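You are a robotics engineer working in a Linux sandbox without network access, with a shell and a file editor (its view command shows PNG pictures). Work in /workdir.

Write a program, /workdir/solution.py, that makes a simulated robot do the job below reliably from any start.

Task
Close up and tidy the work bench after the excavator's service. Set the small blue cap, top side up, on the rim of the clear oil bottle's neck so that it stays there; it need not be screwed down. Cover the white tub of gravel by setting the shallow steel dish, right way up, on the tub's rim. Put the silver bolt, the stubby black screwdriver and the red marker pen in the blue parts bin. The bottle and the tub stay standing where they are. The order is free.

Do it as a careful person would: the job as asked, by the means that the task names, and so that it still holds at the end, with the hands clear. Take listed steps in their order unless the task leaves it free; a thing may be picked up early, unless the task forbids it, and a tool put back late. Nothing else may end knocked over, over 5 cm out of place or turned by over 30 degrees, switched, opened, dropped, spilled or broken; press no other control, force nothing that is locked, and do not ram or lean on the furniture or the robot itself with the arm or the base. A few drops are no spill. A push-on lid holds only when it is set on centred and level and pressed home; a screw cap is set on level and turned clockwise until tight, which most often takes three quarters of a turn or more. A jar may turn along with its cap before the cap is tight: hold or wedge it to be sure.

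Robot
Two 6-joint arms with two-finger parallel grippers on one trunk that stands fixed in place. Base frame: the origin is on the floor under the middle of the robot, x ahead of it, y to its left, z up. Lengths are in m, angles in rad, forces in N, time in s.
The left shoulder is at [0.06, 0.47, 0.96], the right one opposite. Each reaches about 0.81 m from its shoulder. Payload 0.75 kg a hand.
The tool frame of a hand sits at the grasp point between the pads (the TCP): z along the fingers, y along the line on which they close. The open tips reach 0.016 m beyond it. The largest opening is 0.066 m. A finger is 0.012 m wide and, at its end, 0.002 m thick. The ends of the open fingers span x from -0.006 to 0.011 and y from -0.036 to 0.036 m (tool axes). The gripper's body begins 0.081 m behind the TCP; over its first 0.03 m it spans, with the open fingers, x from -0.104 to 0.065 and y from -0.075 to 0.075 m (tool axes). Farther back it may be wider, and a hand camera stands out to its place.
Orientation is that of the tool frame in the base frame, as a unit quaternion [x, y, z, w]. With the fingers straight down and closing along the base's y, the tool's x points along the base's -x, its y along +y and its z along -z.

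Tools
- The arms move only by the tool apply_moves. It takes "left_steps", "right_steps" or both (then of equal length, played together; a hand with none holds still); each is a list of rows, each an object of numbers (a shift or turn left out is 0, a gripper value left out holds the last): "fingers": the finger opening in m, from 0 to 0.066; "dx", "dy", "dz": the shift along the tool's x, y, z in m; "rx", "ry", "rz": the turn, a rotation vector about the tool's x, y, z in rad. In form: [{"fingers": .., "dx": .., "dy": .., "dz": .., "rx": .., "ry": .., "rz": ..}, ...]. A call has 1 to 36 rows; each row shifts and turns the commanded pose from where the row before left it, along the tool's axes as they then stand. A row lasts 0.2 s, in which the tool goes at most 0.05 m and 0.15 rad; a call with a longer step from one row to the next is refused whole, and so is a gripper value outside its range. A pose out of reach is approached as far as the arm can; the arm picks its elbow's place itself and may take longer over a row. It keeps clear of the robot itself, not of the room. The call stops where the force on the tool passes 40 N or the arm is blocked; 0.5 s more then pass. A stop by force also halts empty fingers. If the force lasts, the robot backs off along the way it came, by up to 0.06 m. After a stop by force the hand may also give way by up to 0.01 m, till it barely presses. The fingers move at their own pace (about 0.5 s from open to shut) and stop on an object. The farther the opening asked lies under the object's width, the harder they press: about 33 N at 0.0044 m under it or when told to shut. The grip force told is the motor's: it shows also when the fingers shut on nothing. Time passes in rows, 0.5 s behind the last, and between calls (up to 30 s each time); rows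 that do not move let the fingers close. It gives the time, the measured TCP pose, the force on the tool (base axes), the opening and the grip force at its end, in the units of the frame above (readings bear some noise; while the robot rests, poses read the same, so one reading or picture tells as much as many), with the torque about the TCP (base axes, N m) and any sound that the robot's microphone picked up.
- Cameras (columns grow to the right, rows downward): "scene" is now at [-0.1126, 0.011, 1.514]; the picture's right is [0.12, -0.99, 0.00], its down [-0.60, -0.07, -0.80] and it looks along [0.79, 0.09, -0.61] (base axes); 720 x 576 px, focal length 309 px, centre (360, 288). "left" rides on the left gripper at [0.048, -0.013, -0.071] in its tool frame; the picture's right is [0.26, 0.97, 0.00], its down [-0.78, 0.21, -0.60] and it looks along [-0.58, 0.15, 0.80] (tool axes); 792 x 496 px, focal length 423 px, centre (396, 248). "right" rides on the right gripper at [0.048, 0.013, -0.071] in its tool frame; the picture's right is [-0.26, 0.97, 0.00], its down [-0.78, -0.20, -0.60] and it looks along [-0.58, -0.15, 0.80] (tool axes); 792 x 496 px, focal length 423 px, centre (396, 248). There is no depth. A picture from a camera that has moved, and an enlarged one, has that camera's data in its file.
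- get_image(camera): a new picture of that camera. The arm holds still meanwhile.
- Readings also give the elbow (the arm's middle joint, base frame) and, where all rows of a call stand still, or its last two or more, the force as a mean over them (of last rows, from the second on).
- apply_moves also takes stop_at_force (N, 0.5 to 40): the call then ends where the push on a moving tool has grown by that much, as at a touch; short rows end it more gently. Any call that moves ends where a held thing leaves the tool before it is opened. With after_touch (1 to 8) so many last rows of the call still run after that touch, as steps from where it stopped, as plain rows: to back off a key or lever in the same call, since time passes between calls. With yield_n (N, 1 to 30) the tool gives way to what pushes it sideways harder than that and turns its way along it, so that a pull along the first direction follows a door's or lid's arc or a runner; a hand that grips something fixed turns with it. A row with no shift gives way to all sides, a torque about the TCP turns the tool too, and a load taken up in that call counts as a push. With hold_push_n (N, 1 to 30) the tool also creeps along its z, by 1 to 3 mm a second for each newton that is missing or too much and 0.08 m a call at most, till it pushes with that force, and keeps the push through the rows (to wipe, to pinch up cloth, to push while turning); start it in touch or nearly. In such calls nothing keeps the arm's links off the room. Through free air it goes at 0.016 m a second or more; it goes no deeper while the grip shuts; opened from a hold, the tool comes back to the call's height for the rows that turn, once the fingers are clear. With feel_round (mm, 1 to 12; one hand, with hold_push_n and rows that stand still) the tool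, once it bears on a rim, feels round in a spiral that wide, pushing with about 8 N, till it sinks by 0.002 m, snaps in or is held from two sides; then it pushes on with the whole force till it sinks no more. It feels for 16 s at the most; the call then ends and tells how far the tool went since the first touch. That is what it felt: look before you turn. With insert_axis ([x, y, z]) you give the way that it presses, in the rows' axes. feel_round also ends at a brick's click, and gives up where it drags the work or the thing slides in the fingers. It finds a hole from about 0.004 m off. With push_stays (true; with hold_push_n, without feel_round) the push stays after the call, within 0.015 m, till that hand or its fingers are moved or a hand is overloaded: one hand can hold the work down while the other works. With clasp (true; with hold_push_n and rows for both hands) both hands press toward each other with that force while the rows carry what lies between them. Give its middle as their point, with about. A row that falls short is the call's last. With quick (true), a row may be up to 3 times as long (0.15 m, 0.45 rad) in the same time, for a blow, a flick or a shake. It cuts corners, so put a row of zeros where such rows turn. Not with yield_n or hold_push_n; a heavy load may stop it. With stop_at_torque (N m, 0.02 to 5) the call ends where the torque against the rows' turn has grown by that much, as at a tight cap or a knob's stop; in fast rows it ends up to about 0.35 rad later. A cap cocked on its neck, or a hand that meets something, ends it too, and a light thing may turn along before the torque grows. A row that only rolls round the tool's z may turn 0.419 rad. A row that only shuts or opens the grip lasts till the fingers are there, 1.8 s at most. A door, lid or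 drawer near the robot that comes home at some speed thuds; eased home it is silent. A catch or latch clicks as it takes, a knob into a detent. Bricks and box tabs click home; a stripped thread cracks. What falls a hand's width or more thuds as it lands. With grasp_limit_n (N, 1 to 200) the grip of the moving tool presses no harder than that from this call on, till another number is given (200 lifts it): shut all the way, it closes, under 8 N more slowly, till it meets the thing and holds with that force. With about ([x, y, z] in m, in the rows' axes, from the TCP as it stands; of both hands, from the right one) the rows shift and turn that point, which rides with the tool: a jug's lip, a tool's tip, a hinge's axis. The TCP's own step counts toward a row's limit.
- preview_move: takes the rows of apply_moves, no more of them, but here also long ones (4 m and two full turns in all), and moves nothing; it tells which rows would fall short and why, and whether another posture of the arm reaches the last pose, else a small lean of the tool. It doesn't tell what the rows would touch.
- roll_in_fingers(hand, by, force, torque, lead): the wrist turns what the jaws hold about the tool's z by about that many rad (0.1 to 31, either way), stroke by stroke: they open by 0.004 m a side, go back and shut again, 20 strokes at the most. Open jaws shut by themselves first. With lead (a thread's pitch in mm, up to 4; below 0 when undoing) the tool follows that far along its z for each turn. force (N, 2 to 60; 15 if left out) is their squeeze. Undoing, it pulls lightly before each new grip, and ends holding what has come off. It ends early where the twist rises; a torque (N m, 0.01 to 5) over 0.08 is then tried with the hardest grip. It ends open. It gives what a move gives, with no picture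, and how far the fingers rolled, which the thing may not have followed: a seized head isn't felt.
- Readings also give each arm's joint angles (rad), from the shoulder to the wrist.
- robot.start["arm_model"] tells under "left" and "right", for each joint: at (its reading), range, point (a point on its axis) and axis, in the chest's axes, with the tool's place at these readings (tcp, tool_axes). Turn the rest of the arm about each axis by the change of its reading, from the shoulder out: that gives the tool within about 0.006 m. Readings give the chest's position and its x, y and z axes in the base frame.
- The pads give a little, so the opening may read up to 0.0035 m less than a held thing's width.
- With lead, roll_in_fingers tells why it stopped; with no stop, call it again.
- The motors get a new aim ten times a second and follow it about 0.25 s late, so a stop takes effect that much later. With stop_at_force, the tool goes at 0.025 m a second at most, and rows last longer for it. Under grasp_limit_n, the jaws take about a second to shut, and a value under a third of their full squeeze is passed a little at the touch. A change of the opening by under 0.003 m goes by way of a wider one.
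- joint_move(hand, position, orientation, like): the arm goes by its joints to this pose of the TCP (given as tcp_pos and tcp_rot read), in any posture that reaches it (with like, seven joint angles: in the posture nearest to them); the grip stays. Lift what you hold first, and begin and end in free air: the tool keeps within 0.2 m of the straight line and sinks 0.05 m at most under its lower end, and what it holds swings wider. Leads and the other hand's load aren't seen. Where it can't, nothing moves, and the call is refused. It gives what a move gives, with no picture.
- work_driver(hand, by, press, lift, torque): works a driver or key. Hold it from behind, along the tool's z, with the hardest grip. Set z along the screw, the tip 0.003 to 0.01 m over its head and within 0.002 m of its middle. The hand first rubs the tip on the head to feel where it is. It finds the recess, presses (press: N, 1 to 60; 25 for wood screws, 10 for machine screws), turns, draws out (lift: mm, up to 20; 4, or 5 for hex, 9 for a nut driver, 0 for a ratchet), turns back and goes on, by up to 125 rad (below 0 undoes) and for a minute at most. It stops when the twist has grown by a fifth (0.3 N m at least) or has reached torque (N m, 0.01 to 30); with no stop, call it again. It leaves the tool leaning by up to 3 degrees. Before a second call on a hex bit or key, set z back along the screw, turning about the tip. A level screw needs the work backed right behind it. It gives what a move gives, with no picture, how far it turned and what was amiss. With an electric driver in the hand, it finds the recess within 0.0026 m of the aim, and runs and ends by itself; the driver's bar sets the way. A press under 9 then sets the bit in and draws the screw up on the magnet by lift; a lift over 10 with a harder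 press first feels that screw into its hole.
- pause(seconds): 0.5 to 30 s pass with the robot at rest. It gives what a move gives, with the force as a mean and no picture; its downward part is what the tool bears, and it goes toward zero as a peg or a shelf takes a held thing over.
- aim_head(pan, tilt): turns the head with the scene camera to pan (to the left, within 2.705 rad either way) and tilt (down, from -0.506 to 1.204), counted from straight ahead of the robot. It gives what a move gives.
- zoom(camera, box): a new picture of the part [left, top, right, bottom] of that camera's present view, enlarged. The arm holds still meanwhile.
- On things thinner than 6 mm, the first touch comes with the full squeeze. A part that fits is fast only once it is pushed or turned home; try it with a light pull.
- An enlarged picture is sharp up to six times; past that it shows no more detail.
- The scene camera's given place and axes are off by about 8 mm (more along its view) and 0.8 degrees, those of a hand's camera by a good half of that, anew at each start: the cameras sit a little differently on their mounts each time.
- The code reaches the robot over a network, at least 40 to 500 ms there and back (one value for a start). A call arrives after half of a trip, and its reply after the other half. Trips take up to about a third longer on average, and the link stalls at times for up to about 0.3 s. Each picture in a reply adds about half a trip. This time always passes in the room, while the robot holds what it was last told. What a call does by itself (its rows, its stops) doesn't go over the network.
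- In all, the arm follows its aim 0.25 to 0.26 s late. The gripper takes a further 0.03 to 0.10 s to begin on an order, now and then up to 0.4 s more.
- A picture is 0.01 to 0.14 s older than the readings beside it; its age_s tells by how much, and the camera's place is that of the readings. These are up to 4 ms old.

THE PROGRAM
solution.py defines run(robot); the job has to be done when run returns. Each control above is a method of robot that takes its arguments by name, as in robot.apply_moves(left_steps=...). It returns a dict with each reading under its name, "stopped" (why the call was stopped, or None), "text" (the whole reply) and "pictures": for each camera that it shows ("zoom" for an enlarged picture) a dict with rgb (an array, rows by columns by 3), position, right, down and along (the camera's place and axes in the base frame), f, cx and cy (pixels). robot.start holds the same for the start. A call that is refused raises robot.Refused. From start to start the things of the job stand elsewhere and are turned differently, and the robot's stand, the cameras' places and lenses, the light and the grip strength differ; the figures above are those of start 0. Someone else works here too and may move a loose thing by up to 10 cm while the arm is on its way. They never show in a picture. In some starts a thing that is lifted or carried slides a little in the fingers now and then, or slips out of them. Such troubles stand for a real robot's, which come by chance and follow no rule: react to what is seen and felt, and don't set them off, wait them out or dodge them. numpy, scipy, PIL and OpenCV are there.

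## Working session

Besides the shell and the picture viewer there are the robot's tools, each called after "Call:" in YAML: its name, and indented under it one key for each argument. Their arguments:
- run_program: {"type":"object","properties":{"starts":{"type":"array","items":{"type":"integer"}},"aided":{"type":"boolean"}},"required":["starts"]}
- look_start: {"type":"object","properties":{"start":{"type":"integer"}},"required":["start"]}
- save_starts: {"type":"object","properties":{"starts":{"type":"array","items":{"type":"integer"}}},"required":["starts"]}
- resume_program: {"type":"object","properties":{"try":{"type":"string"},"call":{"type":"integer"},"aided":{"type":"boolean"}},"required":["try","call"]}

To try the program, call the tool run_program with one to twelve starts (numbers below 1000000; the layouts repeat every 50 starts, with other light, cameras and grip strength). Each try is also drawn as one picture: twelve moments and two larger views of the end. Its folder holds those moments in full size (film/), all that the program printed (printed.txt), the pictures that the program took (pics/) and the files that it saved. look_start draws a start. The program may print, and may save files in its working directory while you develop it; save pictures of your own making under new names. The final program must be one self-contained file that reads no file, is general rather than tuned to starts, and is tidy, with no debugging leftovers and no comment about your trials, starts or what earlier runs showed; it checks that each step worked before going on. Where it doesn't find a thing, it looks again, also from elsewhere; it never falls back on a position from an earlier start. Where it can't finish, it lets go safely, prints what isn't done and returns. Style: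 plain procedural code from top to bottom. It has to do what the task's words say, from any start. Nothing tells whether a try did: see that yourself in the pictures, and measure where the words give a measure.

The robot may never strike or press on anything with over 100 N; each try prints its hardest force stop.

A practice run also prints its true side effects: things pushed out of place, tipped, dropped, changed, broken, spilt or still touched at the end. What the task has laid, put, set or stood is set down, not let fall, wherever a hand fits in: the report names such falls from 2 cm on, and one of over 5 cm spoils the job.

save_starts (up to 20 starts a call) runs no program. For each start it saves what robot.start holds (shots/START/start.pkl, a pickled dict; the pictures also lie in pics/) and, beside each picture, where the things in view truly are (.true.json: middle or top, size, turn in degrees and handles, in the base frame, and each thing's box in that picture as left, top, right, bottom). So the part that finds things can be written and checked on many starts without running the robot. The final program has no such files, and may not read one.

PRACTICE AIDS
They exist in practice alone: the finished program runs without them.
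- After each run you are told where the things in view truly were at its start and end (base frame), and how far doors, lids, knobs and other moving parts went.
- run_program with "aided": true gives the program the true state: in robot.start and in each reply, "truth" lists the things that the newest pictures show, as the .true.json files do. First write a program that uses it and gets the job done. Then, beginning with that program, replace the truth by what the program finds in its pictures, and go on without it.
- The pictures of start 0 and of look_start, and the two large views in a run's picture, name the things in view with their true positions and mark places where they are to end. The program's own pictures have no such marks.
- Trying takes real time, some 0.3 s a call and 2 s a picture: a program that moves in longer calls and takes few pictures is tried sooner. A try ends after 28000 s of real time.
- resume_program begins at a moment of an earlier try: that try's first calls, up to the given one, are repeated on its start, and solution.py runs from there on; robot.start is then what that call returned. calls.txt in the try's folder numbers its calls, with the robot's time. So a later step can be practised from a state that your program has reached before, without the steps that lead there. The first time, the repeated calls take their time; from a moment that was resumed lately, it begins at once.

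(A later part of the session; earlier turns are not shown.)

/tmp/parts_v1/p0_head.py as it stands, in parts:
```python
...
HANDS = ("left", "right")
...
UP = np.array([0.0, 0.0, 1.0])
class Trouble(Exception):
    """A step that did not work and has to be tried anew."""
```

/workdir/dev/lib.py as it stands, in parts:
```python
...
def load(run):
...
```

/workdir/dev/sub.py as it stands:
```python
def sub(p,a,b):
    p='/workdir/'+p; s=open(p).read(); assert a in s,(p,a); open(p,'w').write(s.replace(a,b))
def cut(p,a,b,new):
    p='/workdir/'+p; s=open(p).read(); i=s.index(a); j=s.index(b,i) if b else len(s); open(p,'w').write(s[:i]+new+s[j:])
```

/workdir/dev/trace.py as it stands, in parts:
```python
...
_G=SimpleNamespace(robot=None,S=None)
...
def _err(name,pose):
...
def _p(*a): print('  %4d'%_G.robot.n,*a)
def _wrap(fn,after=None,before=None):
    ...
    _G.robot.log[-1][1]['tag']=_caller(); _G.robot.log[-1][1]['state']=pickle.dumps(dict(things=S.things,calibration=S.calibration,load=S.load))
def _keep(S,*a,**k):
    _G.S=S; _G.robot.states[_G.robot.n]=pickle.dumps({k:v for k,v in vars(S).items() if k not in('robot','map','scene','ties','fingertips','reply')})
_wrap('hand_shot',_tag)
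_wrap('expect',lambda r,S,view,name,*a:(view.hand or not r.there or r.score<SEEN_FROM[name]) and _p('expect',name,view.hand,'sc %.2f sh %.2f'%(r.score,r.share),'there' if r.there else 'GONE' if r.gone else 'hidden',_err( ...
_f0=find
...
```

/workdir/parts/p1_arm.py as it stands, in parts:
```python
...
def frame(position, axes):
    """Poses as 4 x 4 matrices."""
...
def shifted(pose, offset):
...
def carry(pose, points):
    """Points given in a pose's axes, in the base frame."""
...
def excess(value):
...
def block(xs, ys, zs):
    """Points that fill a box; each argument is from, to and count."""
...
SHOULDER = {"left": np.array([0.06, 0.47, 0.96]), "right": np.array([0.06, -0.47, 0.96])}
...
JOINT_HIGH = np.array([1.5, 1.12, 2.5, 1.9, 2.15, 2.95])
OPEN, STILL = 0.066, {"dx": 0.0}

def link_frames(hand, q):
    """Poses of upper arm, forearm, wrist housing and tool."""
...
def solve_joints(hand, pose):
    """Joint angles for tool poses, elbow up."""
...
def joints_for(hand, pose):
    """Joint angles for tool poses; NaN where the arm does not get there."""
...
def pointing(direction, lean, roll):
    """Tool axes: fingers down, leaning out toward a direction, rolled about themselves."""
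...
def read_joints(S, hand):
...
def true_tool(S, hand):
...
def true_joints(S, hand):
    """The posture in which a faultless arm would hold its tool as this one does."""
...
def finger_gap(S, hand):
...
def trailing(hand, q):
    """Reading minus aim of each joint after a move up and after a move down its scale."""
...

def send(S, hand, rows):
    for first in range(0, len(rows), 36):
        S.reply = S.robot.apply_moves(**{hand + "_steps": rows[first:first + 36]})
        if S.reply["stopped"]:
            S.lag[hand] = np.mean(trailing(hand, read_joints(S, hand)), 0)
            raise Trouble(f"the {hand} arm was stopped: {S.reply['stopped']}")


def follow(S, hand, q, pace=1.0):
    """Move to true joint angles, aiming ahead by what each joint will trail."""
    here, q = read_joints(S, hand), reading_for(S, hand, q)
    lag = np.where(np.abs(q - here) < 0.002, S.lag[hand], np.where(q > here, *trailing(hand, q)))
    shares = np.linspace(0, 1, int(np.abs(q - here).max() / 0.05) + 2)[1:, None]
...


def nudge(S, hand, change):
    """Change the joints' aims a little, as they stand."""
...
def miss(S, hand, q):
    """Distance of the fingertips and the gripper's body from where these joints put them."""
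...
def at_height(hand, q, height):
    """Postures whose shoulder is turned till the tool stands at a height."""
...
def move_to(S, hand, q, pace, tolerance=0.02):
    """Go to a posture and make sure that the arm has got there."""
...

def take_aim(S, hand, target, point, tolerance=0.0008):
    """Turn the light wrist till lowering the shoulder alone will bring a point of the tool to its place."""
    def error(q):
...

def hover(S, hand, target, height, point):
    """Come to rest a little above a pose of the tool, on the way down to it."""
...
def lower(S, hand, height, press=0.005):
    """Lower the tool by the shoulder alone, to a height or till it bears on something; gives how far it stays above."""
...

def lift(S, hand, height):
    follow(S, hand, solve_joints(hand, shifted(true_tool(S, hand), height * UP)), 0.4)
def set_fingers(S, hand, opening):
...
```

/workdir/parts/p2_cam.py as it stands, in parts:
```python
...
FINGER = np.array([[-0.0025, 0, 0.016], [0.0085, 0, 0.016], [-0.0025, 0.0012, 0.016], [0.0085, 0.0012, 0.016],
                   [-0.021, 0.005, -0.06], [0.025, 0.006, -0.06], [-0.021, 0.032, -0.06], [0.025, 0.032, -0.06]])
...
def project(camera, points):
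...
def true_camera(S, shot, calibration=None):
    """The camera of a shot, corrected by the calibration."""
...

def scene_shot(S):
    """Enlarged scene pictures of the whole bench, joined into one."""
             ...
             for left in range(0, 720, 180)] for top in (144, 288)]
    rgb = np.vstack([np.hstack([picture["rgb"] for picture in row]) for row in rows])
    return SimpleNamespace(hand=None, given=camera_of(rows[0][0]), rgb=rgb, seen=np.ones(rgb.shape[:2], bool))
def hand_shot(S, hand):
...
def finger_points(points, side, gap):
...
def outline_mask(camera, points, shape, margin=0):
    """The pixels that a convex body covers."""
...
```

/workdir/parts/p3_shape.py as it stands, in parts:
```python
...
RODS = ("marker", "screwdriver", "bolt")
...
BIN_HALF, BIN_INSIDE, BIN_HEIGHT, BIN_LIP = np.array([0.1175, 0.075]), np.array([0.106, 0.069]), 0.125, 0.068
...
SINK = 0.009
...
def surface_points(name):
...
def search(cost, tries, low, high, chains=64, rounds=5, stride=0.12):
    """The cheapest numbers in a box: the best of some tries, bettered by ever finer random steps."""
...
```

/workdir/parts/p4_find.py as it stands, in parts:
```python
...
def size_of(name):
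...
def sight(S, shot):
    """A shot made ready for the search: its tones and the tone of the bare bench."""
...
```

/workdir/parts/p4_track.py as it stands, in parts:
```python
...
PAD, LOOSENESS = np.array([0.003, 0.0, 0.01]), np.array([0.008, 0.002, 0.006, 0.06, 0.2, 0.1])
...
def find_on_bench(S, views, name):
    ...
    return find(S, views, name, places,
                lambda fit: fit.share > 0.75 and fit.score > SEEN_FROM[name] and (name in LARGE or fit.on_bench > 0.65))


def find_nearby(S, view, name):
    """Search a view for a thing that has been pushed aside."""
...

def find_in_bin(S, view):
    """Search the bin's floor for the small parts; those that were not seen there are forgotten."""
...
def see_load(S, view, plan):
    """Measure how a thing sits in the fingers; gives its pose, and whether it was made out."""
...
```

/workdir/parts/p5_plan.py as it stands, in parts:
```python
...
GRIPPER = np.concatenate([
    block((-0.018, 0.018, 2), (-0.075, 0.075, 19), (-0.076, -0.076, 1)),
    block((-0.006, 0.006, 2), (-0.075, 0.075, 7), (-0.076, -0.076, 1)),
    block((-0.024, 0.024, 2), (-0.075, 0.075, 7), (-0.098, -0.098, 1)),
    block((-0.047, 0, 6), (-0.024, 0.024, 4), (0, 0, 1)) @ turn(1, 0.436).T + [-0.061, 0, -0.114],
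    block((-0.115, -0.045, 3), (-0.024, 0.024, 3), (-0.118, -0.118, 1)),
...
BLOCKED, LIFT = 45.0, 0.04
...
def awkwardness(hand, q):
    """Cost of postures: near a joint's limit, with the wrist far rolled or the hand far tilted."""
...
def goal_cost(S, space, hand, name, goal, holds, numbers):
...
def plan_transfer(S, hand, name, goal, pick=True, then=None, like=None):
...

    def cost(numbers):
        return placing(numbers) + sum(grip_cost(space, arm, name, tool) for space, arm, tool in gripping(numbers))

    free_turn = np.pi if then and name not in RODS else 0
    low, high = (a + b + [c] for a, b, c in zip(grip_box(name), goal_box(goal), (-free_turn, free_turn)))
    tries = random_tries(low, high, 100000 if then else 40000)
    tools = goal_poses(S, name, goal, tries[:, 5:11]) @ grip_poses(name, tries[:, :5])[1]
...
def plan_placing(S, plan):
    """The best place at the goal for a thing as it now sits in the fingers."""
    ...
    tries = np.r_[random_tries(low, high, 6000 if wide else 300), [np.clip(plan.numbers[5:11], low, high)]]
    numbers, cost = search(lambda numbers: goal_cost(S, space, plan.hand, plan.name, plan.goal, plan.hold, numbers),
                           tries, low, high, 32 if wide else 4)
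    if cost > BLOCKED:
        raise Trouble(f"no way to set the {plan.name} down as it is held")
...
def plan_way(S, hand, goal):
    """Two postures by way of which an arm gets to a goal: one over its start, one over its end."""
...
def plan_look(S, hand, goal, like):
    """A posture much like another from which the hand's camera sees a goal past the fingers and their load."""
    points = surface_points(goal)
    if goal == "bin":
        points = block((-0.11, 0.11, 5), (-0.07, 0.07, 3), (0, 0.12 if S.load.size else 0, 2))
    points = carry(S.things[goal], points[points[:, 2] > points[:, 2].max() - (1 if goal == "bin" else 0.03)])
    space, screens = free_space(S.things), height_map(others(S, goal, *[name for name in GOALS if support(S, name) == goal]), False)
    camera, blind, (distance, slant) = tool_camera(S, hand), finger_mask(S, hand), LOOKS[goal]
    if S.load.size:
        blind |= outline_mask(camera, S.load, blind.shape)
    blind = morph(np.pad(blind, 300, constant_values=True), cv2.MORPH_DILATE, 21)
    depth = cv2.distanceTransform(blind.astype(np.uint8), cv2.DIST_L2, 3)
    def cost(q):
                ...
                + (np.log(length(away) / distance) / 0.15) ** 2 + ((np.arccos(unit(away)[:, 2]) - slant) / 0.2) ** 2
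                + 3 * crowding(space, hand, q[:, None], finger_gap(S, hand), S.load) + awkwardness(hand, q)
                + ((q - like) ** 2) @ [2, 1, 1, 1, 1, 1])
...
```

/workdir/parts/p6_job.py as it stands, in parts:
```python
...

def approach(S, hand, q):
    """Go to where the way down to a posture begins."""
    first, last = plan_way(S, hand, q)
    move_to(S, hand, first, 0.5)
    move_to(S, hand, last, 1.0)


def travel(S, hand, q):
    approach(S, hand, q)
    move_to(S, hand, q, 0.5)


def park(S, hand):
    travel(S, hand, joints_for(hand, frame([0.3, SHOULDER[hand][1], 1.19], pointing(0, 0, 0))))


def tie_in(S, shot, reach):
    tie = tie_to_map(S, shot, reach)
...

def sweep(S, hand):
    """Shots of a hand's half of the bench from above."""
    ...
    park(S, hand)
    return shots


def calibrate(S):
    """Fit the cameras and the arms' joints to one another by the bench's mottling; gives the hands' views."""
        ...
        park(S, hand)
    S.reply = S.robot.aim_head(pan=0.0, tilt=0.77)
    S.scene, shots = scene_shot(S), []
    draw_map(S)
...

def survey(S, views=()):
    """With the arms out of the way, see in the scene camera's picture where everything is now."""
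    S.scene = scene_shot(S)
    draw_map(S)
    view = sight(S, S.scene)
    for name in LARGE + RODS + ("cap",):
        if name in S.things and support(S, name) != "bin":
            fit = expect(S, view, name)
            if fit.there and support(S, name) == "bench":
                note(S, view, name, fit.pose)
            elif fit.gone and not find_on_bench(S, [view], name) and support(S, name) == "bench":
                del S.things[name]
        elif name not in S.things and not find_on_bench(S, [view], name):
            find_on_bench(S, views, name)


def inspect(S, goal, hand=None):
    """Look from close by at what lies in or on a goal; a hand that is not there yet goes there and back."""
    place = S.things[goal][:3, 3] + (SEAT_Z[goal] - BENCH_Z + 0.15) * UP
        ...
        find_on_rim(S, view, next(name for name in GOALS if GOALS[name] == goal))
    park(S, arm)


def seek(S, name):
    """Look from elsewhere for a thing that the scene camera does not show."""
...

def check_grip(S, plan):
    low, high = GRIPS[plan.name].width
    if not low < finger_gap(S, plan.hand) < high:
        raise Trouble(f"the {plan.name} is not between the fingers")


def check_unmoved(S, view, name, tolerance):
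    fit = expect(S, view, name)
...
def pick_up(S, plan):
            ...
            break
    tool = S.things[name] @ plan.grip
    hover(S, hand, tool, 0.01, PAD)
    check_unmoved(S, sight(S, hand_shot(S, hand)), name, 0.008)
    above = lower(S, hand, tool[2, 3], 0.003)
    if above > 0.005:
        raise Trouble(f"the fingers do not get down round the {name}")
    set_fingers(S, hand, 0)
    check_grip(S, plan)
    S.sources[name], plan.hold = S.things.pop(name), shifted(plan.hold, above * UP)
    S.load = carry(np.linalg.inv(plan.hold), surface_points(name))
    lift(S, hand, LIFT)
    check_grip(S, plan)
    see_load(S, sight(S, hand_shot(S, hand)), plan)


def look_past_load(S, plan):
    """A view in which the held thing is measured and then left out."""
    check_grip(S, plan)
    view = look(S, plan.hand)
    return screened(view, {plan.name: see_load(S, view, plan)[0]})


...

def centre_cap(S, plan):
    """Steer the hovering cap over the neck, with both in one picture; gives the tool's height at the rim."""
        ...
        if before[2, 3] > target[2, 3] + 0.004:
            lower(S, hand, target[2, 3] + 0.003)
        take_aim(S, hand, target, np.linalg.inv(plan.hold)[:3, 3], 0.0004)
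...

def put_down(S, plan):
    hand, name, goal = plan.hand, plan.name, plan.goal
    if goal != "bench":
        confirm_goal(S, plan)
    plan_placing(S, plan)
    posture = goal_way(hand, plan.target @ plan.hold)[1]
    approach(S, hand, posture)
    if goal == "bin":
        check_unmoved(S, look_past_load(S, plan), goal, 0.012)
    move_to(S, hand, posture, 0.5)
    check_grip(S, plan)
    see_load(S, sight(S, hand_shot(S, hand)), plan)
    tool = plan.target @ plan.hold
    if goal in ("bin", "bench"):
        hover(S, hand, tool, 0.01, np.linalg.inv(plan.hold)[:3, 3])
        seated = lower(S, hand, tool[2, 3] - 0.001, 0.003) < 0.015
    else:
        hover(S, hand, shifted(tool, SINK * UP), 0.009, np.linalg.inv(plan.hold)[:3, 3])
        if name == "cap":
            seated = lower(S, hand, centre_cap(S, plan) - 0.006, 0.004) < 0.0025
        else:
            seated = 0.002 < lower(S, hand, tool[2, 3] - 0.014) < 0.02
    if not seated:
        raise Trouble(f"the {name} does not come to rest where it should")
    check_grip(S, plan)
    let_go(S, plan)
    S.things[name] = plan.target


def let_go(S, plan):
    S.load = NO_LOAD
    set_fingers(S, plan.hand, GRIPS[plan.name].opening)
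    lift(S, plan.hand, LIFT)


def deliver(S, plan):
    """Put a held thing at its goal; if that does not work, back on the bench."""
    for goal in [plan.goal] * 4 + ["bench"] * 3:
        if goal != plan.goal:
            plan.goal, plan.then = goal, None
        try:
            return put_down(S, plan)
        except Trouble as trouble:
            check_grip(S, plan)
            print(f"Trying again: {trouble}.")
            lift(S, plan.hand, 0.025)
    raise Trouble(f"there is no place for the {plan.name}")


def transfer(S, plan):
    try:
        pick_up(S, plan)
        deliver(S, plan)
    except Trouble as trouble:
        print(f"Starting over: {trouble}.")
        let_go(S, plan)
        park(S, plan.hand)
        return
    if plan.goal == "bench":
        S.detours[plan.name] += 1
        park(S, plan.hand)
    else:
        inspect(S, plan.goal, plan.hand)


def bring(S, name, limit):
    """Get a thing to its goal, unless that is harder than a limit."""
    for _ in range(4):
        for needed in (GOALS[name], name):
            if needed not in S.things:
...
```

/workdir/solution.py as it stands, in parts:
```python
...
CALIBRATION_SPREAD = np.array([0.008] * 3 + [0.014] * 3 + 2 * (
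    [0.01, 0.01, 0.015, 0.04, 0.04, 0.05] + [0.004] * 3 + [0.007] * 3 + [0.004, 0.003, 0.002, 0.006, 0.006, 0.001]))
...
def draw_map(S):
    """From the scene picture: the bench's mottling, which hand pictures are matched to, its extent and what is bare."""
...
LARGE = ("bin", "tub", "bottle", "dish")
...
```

```bash
cd /workdir && cp -r parts /tmp/parts_v1 && cat > /tmp/ed.py <<'E'
exec(open('/workdir/dev/sub.py').read())
cut('parts/p1_arm.py','def hover(','def lift(','''def lower(S, hand, height, press):
    """Lower the tool by the shoulder alone, to a height or till it bears on something; gives how far it stays above."""
    above, lost = true_tool(S, hand)[2, 3] - height, 0
    while above > 0.0007 and lost < press:
        q, step = true_joints(S, hand), np.clip(0.5 * above, 0.002, 0.006)
        nudge(S, hand, at_height(hand, q, height + above - step) - q)
        before, above = above, true_tool(S, hand)[2, 3] - height
        lost = excess(lost + step - (before - above))
    return above


def hover(S, hand, target, height, point):
    """Come to rest a little above a pose of the tool, with the shoulder's slack taken up for the way down."""
    move_to(S, hand, at_height(hand, solve_joints(hand, target), target[2, 3] + height + 0.014), 0.4, 0.008)
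    lower(S, hand, min(target[2, 3] + height, true_tool(S, hand)[2, 3] - 0.005), SLACK)
    take_aim(S, hand, target, point, 0.0012)


''')
sub('parts/p1_arm.py','OPEN, STILL = 0.066, {"dx": 0.0}','OPEN, SLACK, STILL = 0.066, 0.035, {"dx": 0.0}')
sub('parts/p1_arm.py','def take_aim(S, hand, target, point, tolerance=0.0008):','def take_aim(S, hand, target, point, tolerance):')
cut('parts/p2_cam.py','def scene_shot(S):','    rgb = np.vstack','''def scene_shot(S, lefts=(0, 180, 360, 540), tops=(144, 288)):
    """Enlarged scene pictures, by default of the whole bench, joined into one."""
    rows = [[S.robot.zoom(camera="scene", box=[left, top, left + 180, top + 144])["pictures"]["zoom"]
             for left in lefts] for top in tops]
''')
sub('parts/p4_track.py','fit.share > 0.75 and','fit.share > 0.65 and')
cut('parts/p4_track.py','def find_nearby','def find_in_bin','')
# planning
sub('parts/p5_plan.py','''    numbers, cost = search(lambda numbers: goal_cost(S, space, plan.hand, plan.name, plan.goal, plan.hold, numbers),
                           tries, low, high, 32 if wide else 4)
    if cost > BLOCKED:''','''
    def cost(numbers):
        return goal_cost(S, space, plan.hand, plan.name, plan.goal, plan.hold, numbers) + 1 - np.cos(numbers[:, 2] - plan.numbers[7])

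    numbers, total = search(cost, tries, low, high, 32 if wide else 4)
    if total > BLOCKED:''')
sub('parts/p5_plan.py','sees a goal past the fingers and their load.','sees a goal past the fingers.')
sub('parts/p5_plan.py','(0, 0.12 if S.load.size else 0, 2))','(0, 0, 1))')
sub('parts/p5_plan.py','''    if S.load.size:
        blind |= outline_mask(camera, S.load, blind.shape)
''','')
sub('parts/p5_plan.py','finger_gap(S, hand), S.load) + awkwardness(hand, q)','finger_gap(S, hand)) + awkwardness(hand, q)')
sub('parts/p5_plan.py','''    points = carry(S.things[goal], points[points[:, 2] > points[:, 2].max() - (1 if goal == "bin" else 0.03)])''','''    points = carry(S.things[goal], points[points[:, 2] > points[:, 2].max() - 0.03])''')
# job
sub('parts/p6_job.py','def sweep(S, hand):','''def glance(S, name):
    """The scene camera's view of a thing's surroundings, without what the arms and their load cover."""
    middle = project(true_camera(S, S.scene), S.things[name][:3, 3] + size_of(name)[2] / 2 * UP)
    left, top = np.clip(middle / 4 + [-90, 72], 0, [540, 432])
    shot = scene_shot(S, [int(left)], [int(top)])
    for hand in HANDS:
        upper, fore, _, tool = link_frames(hand, true_joints(S, hand))
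        fingers = np.concatenate([finger_points(FINGER, side, finger_gap(S, hand)) for side in (-1, 1)])
        for points in (carry(upper, UPPER_ARM_BOX), carry(fore, FOREARM_BOX), carry(tool, GRIPPER), carry(tool, fingers),
                       carry(tool, np.r_[S.load, [PAD]])):
            shot.seen &= ~outline_mask(true_camera(S, shot), points, shot.seen.shape, 8)
    return sight(S, shot)


def sweep(S, hand):''')
sub('parts/p6_job.py','''

def approach(S, hand, q):
    """Go to where the way down to a posture begins."""
    first, last = plan_way(S, hand, q)
    move_to(S, hand, first, 0.5)
    move_to(S, hand, last, 1.0)


def travel(S, hand, q):
    approach(S, hand, q)
    move_to(S, hand, q, 0.5)
''','''UPPER_ARM_BOX = block((-0.04, 0.1, 2), (-0.04, 0.04, 2), (0, 0.34, 2))
FOREARM_BOX = block((-0.04, 0.33, 2), (-0.045, 0.045, 2), (-0.04, 0.04, 2))


def travel(S, hand, q):
    for posture, pace in zip((*plan_way(S, hand, q), q), (0.5, 1.0, 0.5)):
        move_to(S, hand, posture, pace)
''')
cut('parts/p6_job.py','    tool = S.things[name] @ plan.grip\n','def centre_cap','''    tool = S.things[name] @ plan.grip
    hover(S, hand, tool, 0.008, PAD)
    check_unmoved(S, sight(S, hand_shot(S, hand)), name, 0.008)
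    if lower(S, hand, tool[2, 3], 0.005) > 0.005:
        raise Trouble(f"the fingers do not get down round the {name}")
    set_fingers(S, hand, 0)
    check_grip(S, plan)
    S.sources[name], plan.hold = S.things.pop(name), shifted(plan.hold, (true_tool(S, hand) - tool)[2, 3] * UP)
    S.load = carry(np.linalg.inv(plan.hold), surface_points(name))
    lift(S, hand, LIFT)
    check_load(S, plan)


def check_load(S, plan):
    """Make sure that a thing is still held; what has to go on a rim is also measured in the fingers."""
    check_grip(S, plan)
    if plan.name not in RODS:
        see_load(S, sight(S, hand_shot(S, plan.hand)), plan)


''')
cut('parts/p6_job.py','def put_down','def let_go','''def put_down(S, plan):
    hand, name, goal = plan.hand, plan.name, plan.goal
    plan_placing(S, plan)
    for height in (BIN_HEIGHT + 0.01, LIFT) if goal == "bin" else (LIFT,):
        posture = joints_for(hand, shifted(plan.target @ plan.hold, height * UP))
        if np.isfinite(posture).all():
            travel(S, hand, posture)
            check_load(S, plan)
            if goal != "bench":
                check_unmoved(S, glance(S, goal), goal, 0.008)
    tool, middle = plan.target @ plan.hold, np.linalg.inv(plan.hold)[:3, 3]
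    if goal in ("bin", "bench"):
        hover(S, hand, tool, 0.008, middle)
        seated = lower(S, hand, tool[2, 3] - 0.001, 0.005) < 0.015
    else:
        hover(S, hand, shifted(tool, SINK * UP), 0.008, middle)
        if name == "cap":
            seated = lower(S, hand, centre_cap(S, plan) - 0.006, 0.004) < 0.0025
        else:
            seated = 0.002 < lower(S, hand, tool[2, 3] - 0.014, 0.006) < 0.02
    if not seated:
        raise Trouble(f"the {name} does not come to rest where it should")
    check_grip(S, plan)
    let_go(S, plan)
    S.things[name] = plan.target


''')
sub('parts/p6_job.py','lower(S, hand, target[2, 3] + 0.003)','lower(S, hand, target[2, 3] + 0.003, 0.005)')
sub('parts/p6_job.py','''            lift(S, plan.hand, 0.025)
''','''            lift(S, plan.hand, 0.025)
            park(S, plan.hand)
            survey(S)
            check_load(S, plan)
''')
sub('dev/trace.py',"def _keep(","""def _tag2(r,S,name):
    _G.robot.log[-1][1]['tag']='glance '+name; _G.robot.log[-1][1]['seen']=cv2.imencode('.png',r.seen.astype('u1'))[1]
_wrap('glance',_tag2)
def _held(r,S,plan):
    _p('held',plan.name,_err(plan.name,true_tool(S,plan.hand)@np.linalg.inv(plan.hold)),'gap',finger_gap(S,plan.hand))
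_wrap('check_load',lambda r,S,plan:plan.name in RODS and _held(r,S,plan))
def _keep(""")
sub('dev/trace.py',"(view.hand or not r.there","(view.hand or view.seen.shape[1]<1000 or not r.there")
E
python3 /tmp/ed.py && dev/build.sh dev/dbg.py dev/trace.py && sed -n '/^def deliver/,$p' parts/p6_job.py
```

```text
1673 solution.py
def deliver(S, plan):
    """Put a held thing at its goal; if that does not work, back on the bench."""
    for goal in [plan.goal] * 4 + ["bench"] * 3:
        if goal != plan.goal:
            plan.goal, plan.then = goal, None
        try:
            return put_down(S, plan)
        except Trouble as trouble:
            check_grip(S, plan)
            print(f"Trying again: {trouble}.")
            lift(S, plan.hand, 0.025)
            park(S, plan.hand)
            survey(S)
            check_load(S, plan)
    raise Trouble(f"there is no place for the {plan.name}")


def transfer(S, plan):
    try:
        pick_up(S, plan)
        deliver(S, plan)
    except Trouble as trouble:
        print(f"Starting over: {trouble}.")
        let_go(S, plan)
        park(S, plan.hand)
        return
    if plan.goal == "bench":
        S.detours[plan.name] += 1
        park(S, plan.hand)
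    else:
        inspect(S, plan.goal, plan.hand)


def bring(S, name, limit):
    """Get a thing to its goal, unless that is harder than a limit."""
    for _ in range(4):
        for needed in (GOALS[name], name):
            if needed not in S.things:
                seek(S, needed)
        if is_done(S, name):
            return
        S.sources[name] = S.things[name]
        plan = choose_transfer(S, name)
        if plan.cost > limit:
            raise Trouble(f"the {name} is hard to get at")
        transfer(S, plan)
        survey(S)


# ---------------------------------------------------------------- the job

def run(robot):
    S = SimpleNamespace(robot=robot, reply=robot.start, lag={hand: np.zeros(6) for hand in HANDS}, load=NO_LOAD,
                        calibration=np.zeros(len(CALIBRATION_SPREAD)), ties=[], fingertips=[],
                        things={}, sources={}, detours=dict.fromkeys(GOALS, 0))
    survey(S, calibrate(S))
    for limit in (BLOCKED / 2, BLOCKED, BLOCKED):
        for name in GOALS:
            try:
                bring(S, name, limit)
            except Trouble as trouble:
                print(f"Left for later: {trouble}.")
    undone = [f"the {name} is not at the {goal}" for name, goal in GOALS.items() if not is_done(S, name)]
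    print("Not done: " + "; ".join(undone) + "." if undone else "All done.")
```

```bash
cd /workdir && cat > /tmp/ed.py <<'E'
exec(open('/workdir/dev/sub.py').read())
cut('parts/p1_arm.py','def send(','def follow(','''def send(S, hand, rows):
    for first in range(0, len(rows), 36):
        try:
            S.reply = S.robot.apply_moves(**{hand + "_steps": rows[first:first + 36]})
        except S.robot.Refused as refusal:
            raise Trouble(f"a move of the {hand} arm was refused: {refusal}") from refusal
        if S.reply["stopped"]:
            S.lag[hand] = np.mean(trailing(hand, read_joints(S, hand)), 0)
            raise Trouble(f"the {hand} arm was stopped: {S.reply['stopped']}")


''')
cut('parts/p6_job.py','def park(','def tie_in','''def park(S):
    """Bring both arms out of the way; one that meets something tries again from higher up."""
    for hand in HANDS:
        home = joints_for(hand, frame([0.3, SHOULDER[hand][1], 1.19], pointing(0, 0, 0)))
        if miss(S, hand, home) > 0.02:
            try:
                travel(S, hand, home)
            except Trouble:
                lift(S, hand, LIFT)
                travel(S, hand, home)


''')
sub('parts/p6_job.py','''    park(S, hand)
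    return shots''','''    park(S)
    return shots''')
sub('parts/p6_job.py','''    for hand in HANDS:
        park(S, hand)
    S.reply = S.robot.aim_head''','''    park(S)
    S.reply = S.robot.aim_head''')
cut('parts/p6_job.py','def survey(','def inspect','''def survey(S, views=()):
    """With the arms out of the way, see in the scene camera's picture where everything is now."""
    park(S)
    S.scene, S.surveyed = scene_shot(S), S.reply["time"]
    draw_map(S)
    view = sight(S, S.scene)
    for name in LARGE + RODS + ("cap",):
        if name in S.things and support(S, name) != "bin":
            fit = expect(S, view, name)
            if fit.there and support(S, name) == "bench":
                note(S, view, name, fit.pose)
            elif fit.gone and not find_on_bench(S, [view], name) and support(S, name) == "bench":
                del S.things[name]
        elif name not in S.things and name != S.held and not find_on_bench(S, [view], name):
            find_on_bench(S, views, name)


''')
sub('parts/p6_job.py','''    park(S, arm)
''','''    park(S)
''')
cut('parts/p6_job.py','def check_grip(','def check_unmoved','''def check_grip(S, plan):
    if finger_gap(S, plan.hand) < EMPTY:
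        raise Trouble(f"the {plan.name} has slipped out of the fingers")


''')
sub('parts/p6_job.py','''    check_grip(S, plan)
    S.sources[name], plan.hold = S.things.pop(name), shifted(plan.hold, (true_tool(S, hand) - tool)[2, 3] * UP)
    S.load = carry(np.linalg.inv(plan.hold), surface_points(name))
''','''    if not GRIPS[name].width[0] < finger_gap(S, hand) < GRIPS[name].width[1]:
        raise Trouble(f"the {name} is not between the fingers")
    S.sources[name], plan.hold = S.things.pop(name), shifted(plan.hold, (true_tool(S, hand) - tool)[2, 3] * UP)
    S.held, S.load = name, carry(np.linalg.inv(plan.hold), surface_points(name))
''')
sub('parts/p1_arm.py','OPEN, SLACK, STILL = 0.066, 0.035, {"dx": 0.0}','OPEN, EMPTY, SLACK, STILL = 0.066, 0.0012, 0.035, {"dx": 0.0}')
cut('parts/p6_job.py','def let_go(',None,'''def let_go(S, plan):
    set_fingers(S, plan.hand, GRIPS[plan.name].opening)
    S.held, S.load = None, NO_LOAD
    lift(S, plan.hand, LIFT)


def deliver(S, plan):
    """Put a held thing at its goal; if that does not work, on a free spot of the bench."""
    for goal in [plan.goal] * 3 + ["bench"] * 2:
        if goal != plan.goal:
            plan.goal, plan.then = goal, None
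        try:
            return put_down(S, plan)
        except Trouble as trouble:
            check_grip(S, plan)
            print(f"Trying again: {trouble}.")
            lift(S, plan.hand, 0.025)
            survey(S)
            check_load(S, plan)
    raise Trouble(f"there is no place for the {plan.name}")


def give_up(S, plan):
    """Empty the hand; what it still holds is set back where it was taken from."""
    try:
        if S.held and finger_gap(S, plan.hand) > EMPTY:
            tool = S.sources[plan.name] @ plan.grip
            travel(S, plan.hand, grip_way(plan.hand, tool)[2])
            lower(S, plan.hand, tool[2, 3], SLACK)
    finally:
        let_go(S, plan)


def transfer(S, plan):
    try:
        pick_up(S, plan)
        deliver(S, plan)
    except Trouble as trouble:
        print(f"Starting over: {trouble}.")
        return give_up(S, plan)
    if plan.goal == "bench":
        S.detours[plan.name] += 1
    else:
        inspect(S, plan.goal, plan.hand)


def bring(S, name, limit):
    """Get a thing to its goal, unless that is harder than a limit."""
    for _ in range(4):
        if S.reply["time"] > S.surveyed:
            survey(S)
        for needed in (GOALS[name], name):
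            if needed not in S.things:
                seek(S, needed)
        if is_done(S, name):
            return
        S.sources[name] = S.things[name]
        plan = choose_transfer(S, name)
        if plan.cost > limit:
            raise Trouble(f"the {name} is hard to get at")
        transfer(S, plan)


# ---------------------------------------------------------------- the job

def run(robot):
    S = SimpleNamespace(robot=robot, reply=robot.start, lag={hand: np.zeros(6) for hand in HANDS}, held=None, load=NO_LOAD,
                        calibration=np.zeros(len(CALIBRATION_SPREAD)), ties=[], fingertips=[],
                        things={}, sources={}, detours=dict.fromkeys(GOALS, 0))
    try:
        survey(S, calibrate(S))
        for limit, name in itertools.product((BLOCKED / 2, BLOCKED, BLOCKED), GOALS):
            try:
                bring(S, name, limit)
            except Trouble as trouble:
                print(f"Left for later: {trouble}.")
        park(S)
    except Trouble as trouble:
        print(f"Stopped: {trouble}.")
    undone = [f"the {name} is not at the {goal}" for name, goal in GOALS.items() if not is_done(S, name)]
    print("Not done: " + "; ".join(undone) + "." if undone else "All done.")
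''')
sub('parts/p6_job.py','''    hand, name, goal = plan.hand, plan.name, plan.goal
    plan_placing(S, plan)''','''    hand, name, goal = plan.hand, plan.name, plan.goal
    if goal not in (*S.things, "bench"):
        raise Trouble(f"the {goal} is out of sight")
    plan_placing(S, plan)''')
E
python3 /tmp/ed.py && dev/build.sh dev/dbg.py dev/trace.py && python3 -m pyflakes solution.py 2>/dev/null | head; grep -n "park(" parts/*
```

```text
1697 solution.py
parts/p6_job.py:15:def park(S):
parts/p6_job.py:63:    park(S)
parts/p6_job.py:69:    park(S)
parts/p6_job.py:87:    park(S)
parts/p6_job.py:116:    park(S)
parts/p6_job.py:302:        park(S)
```

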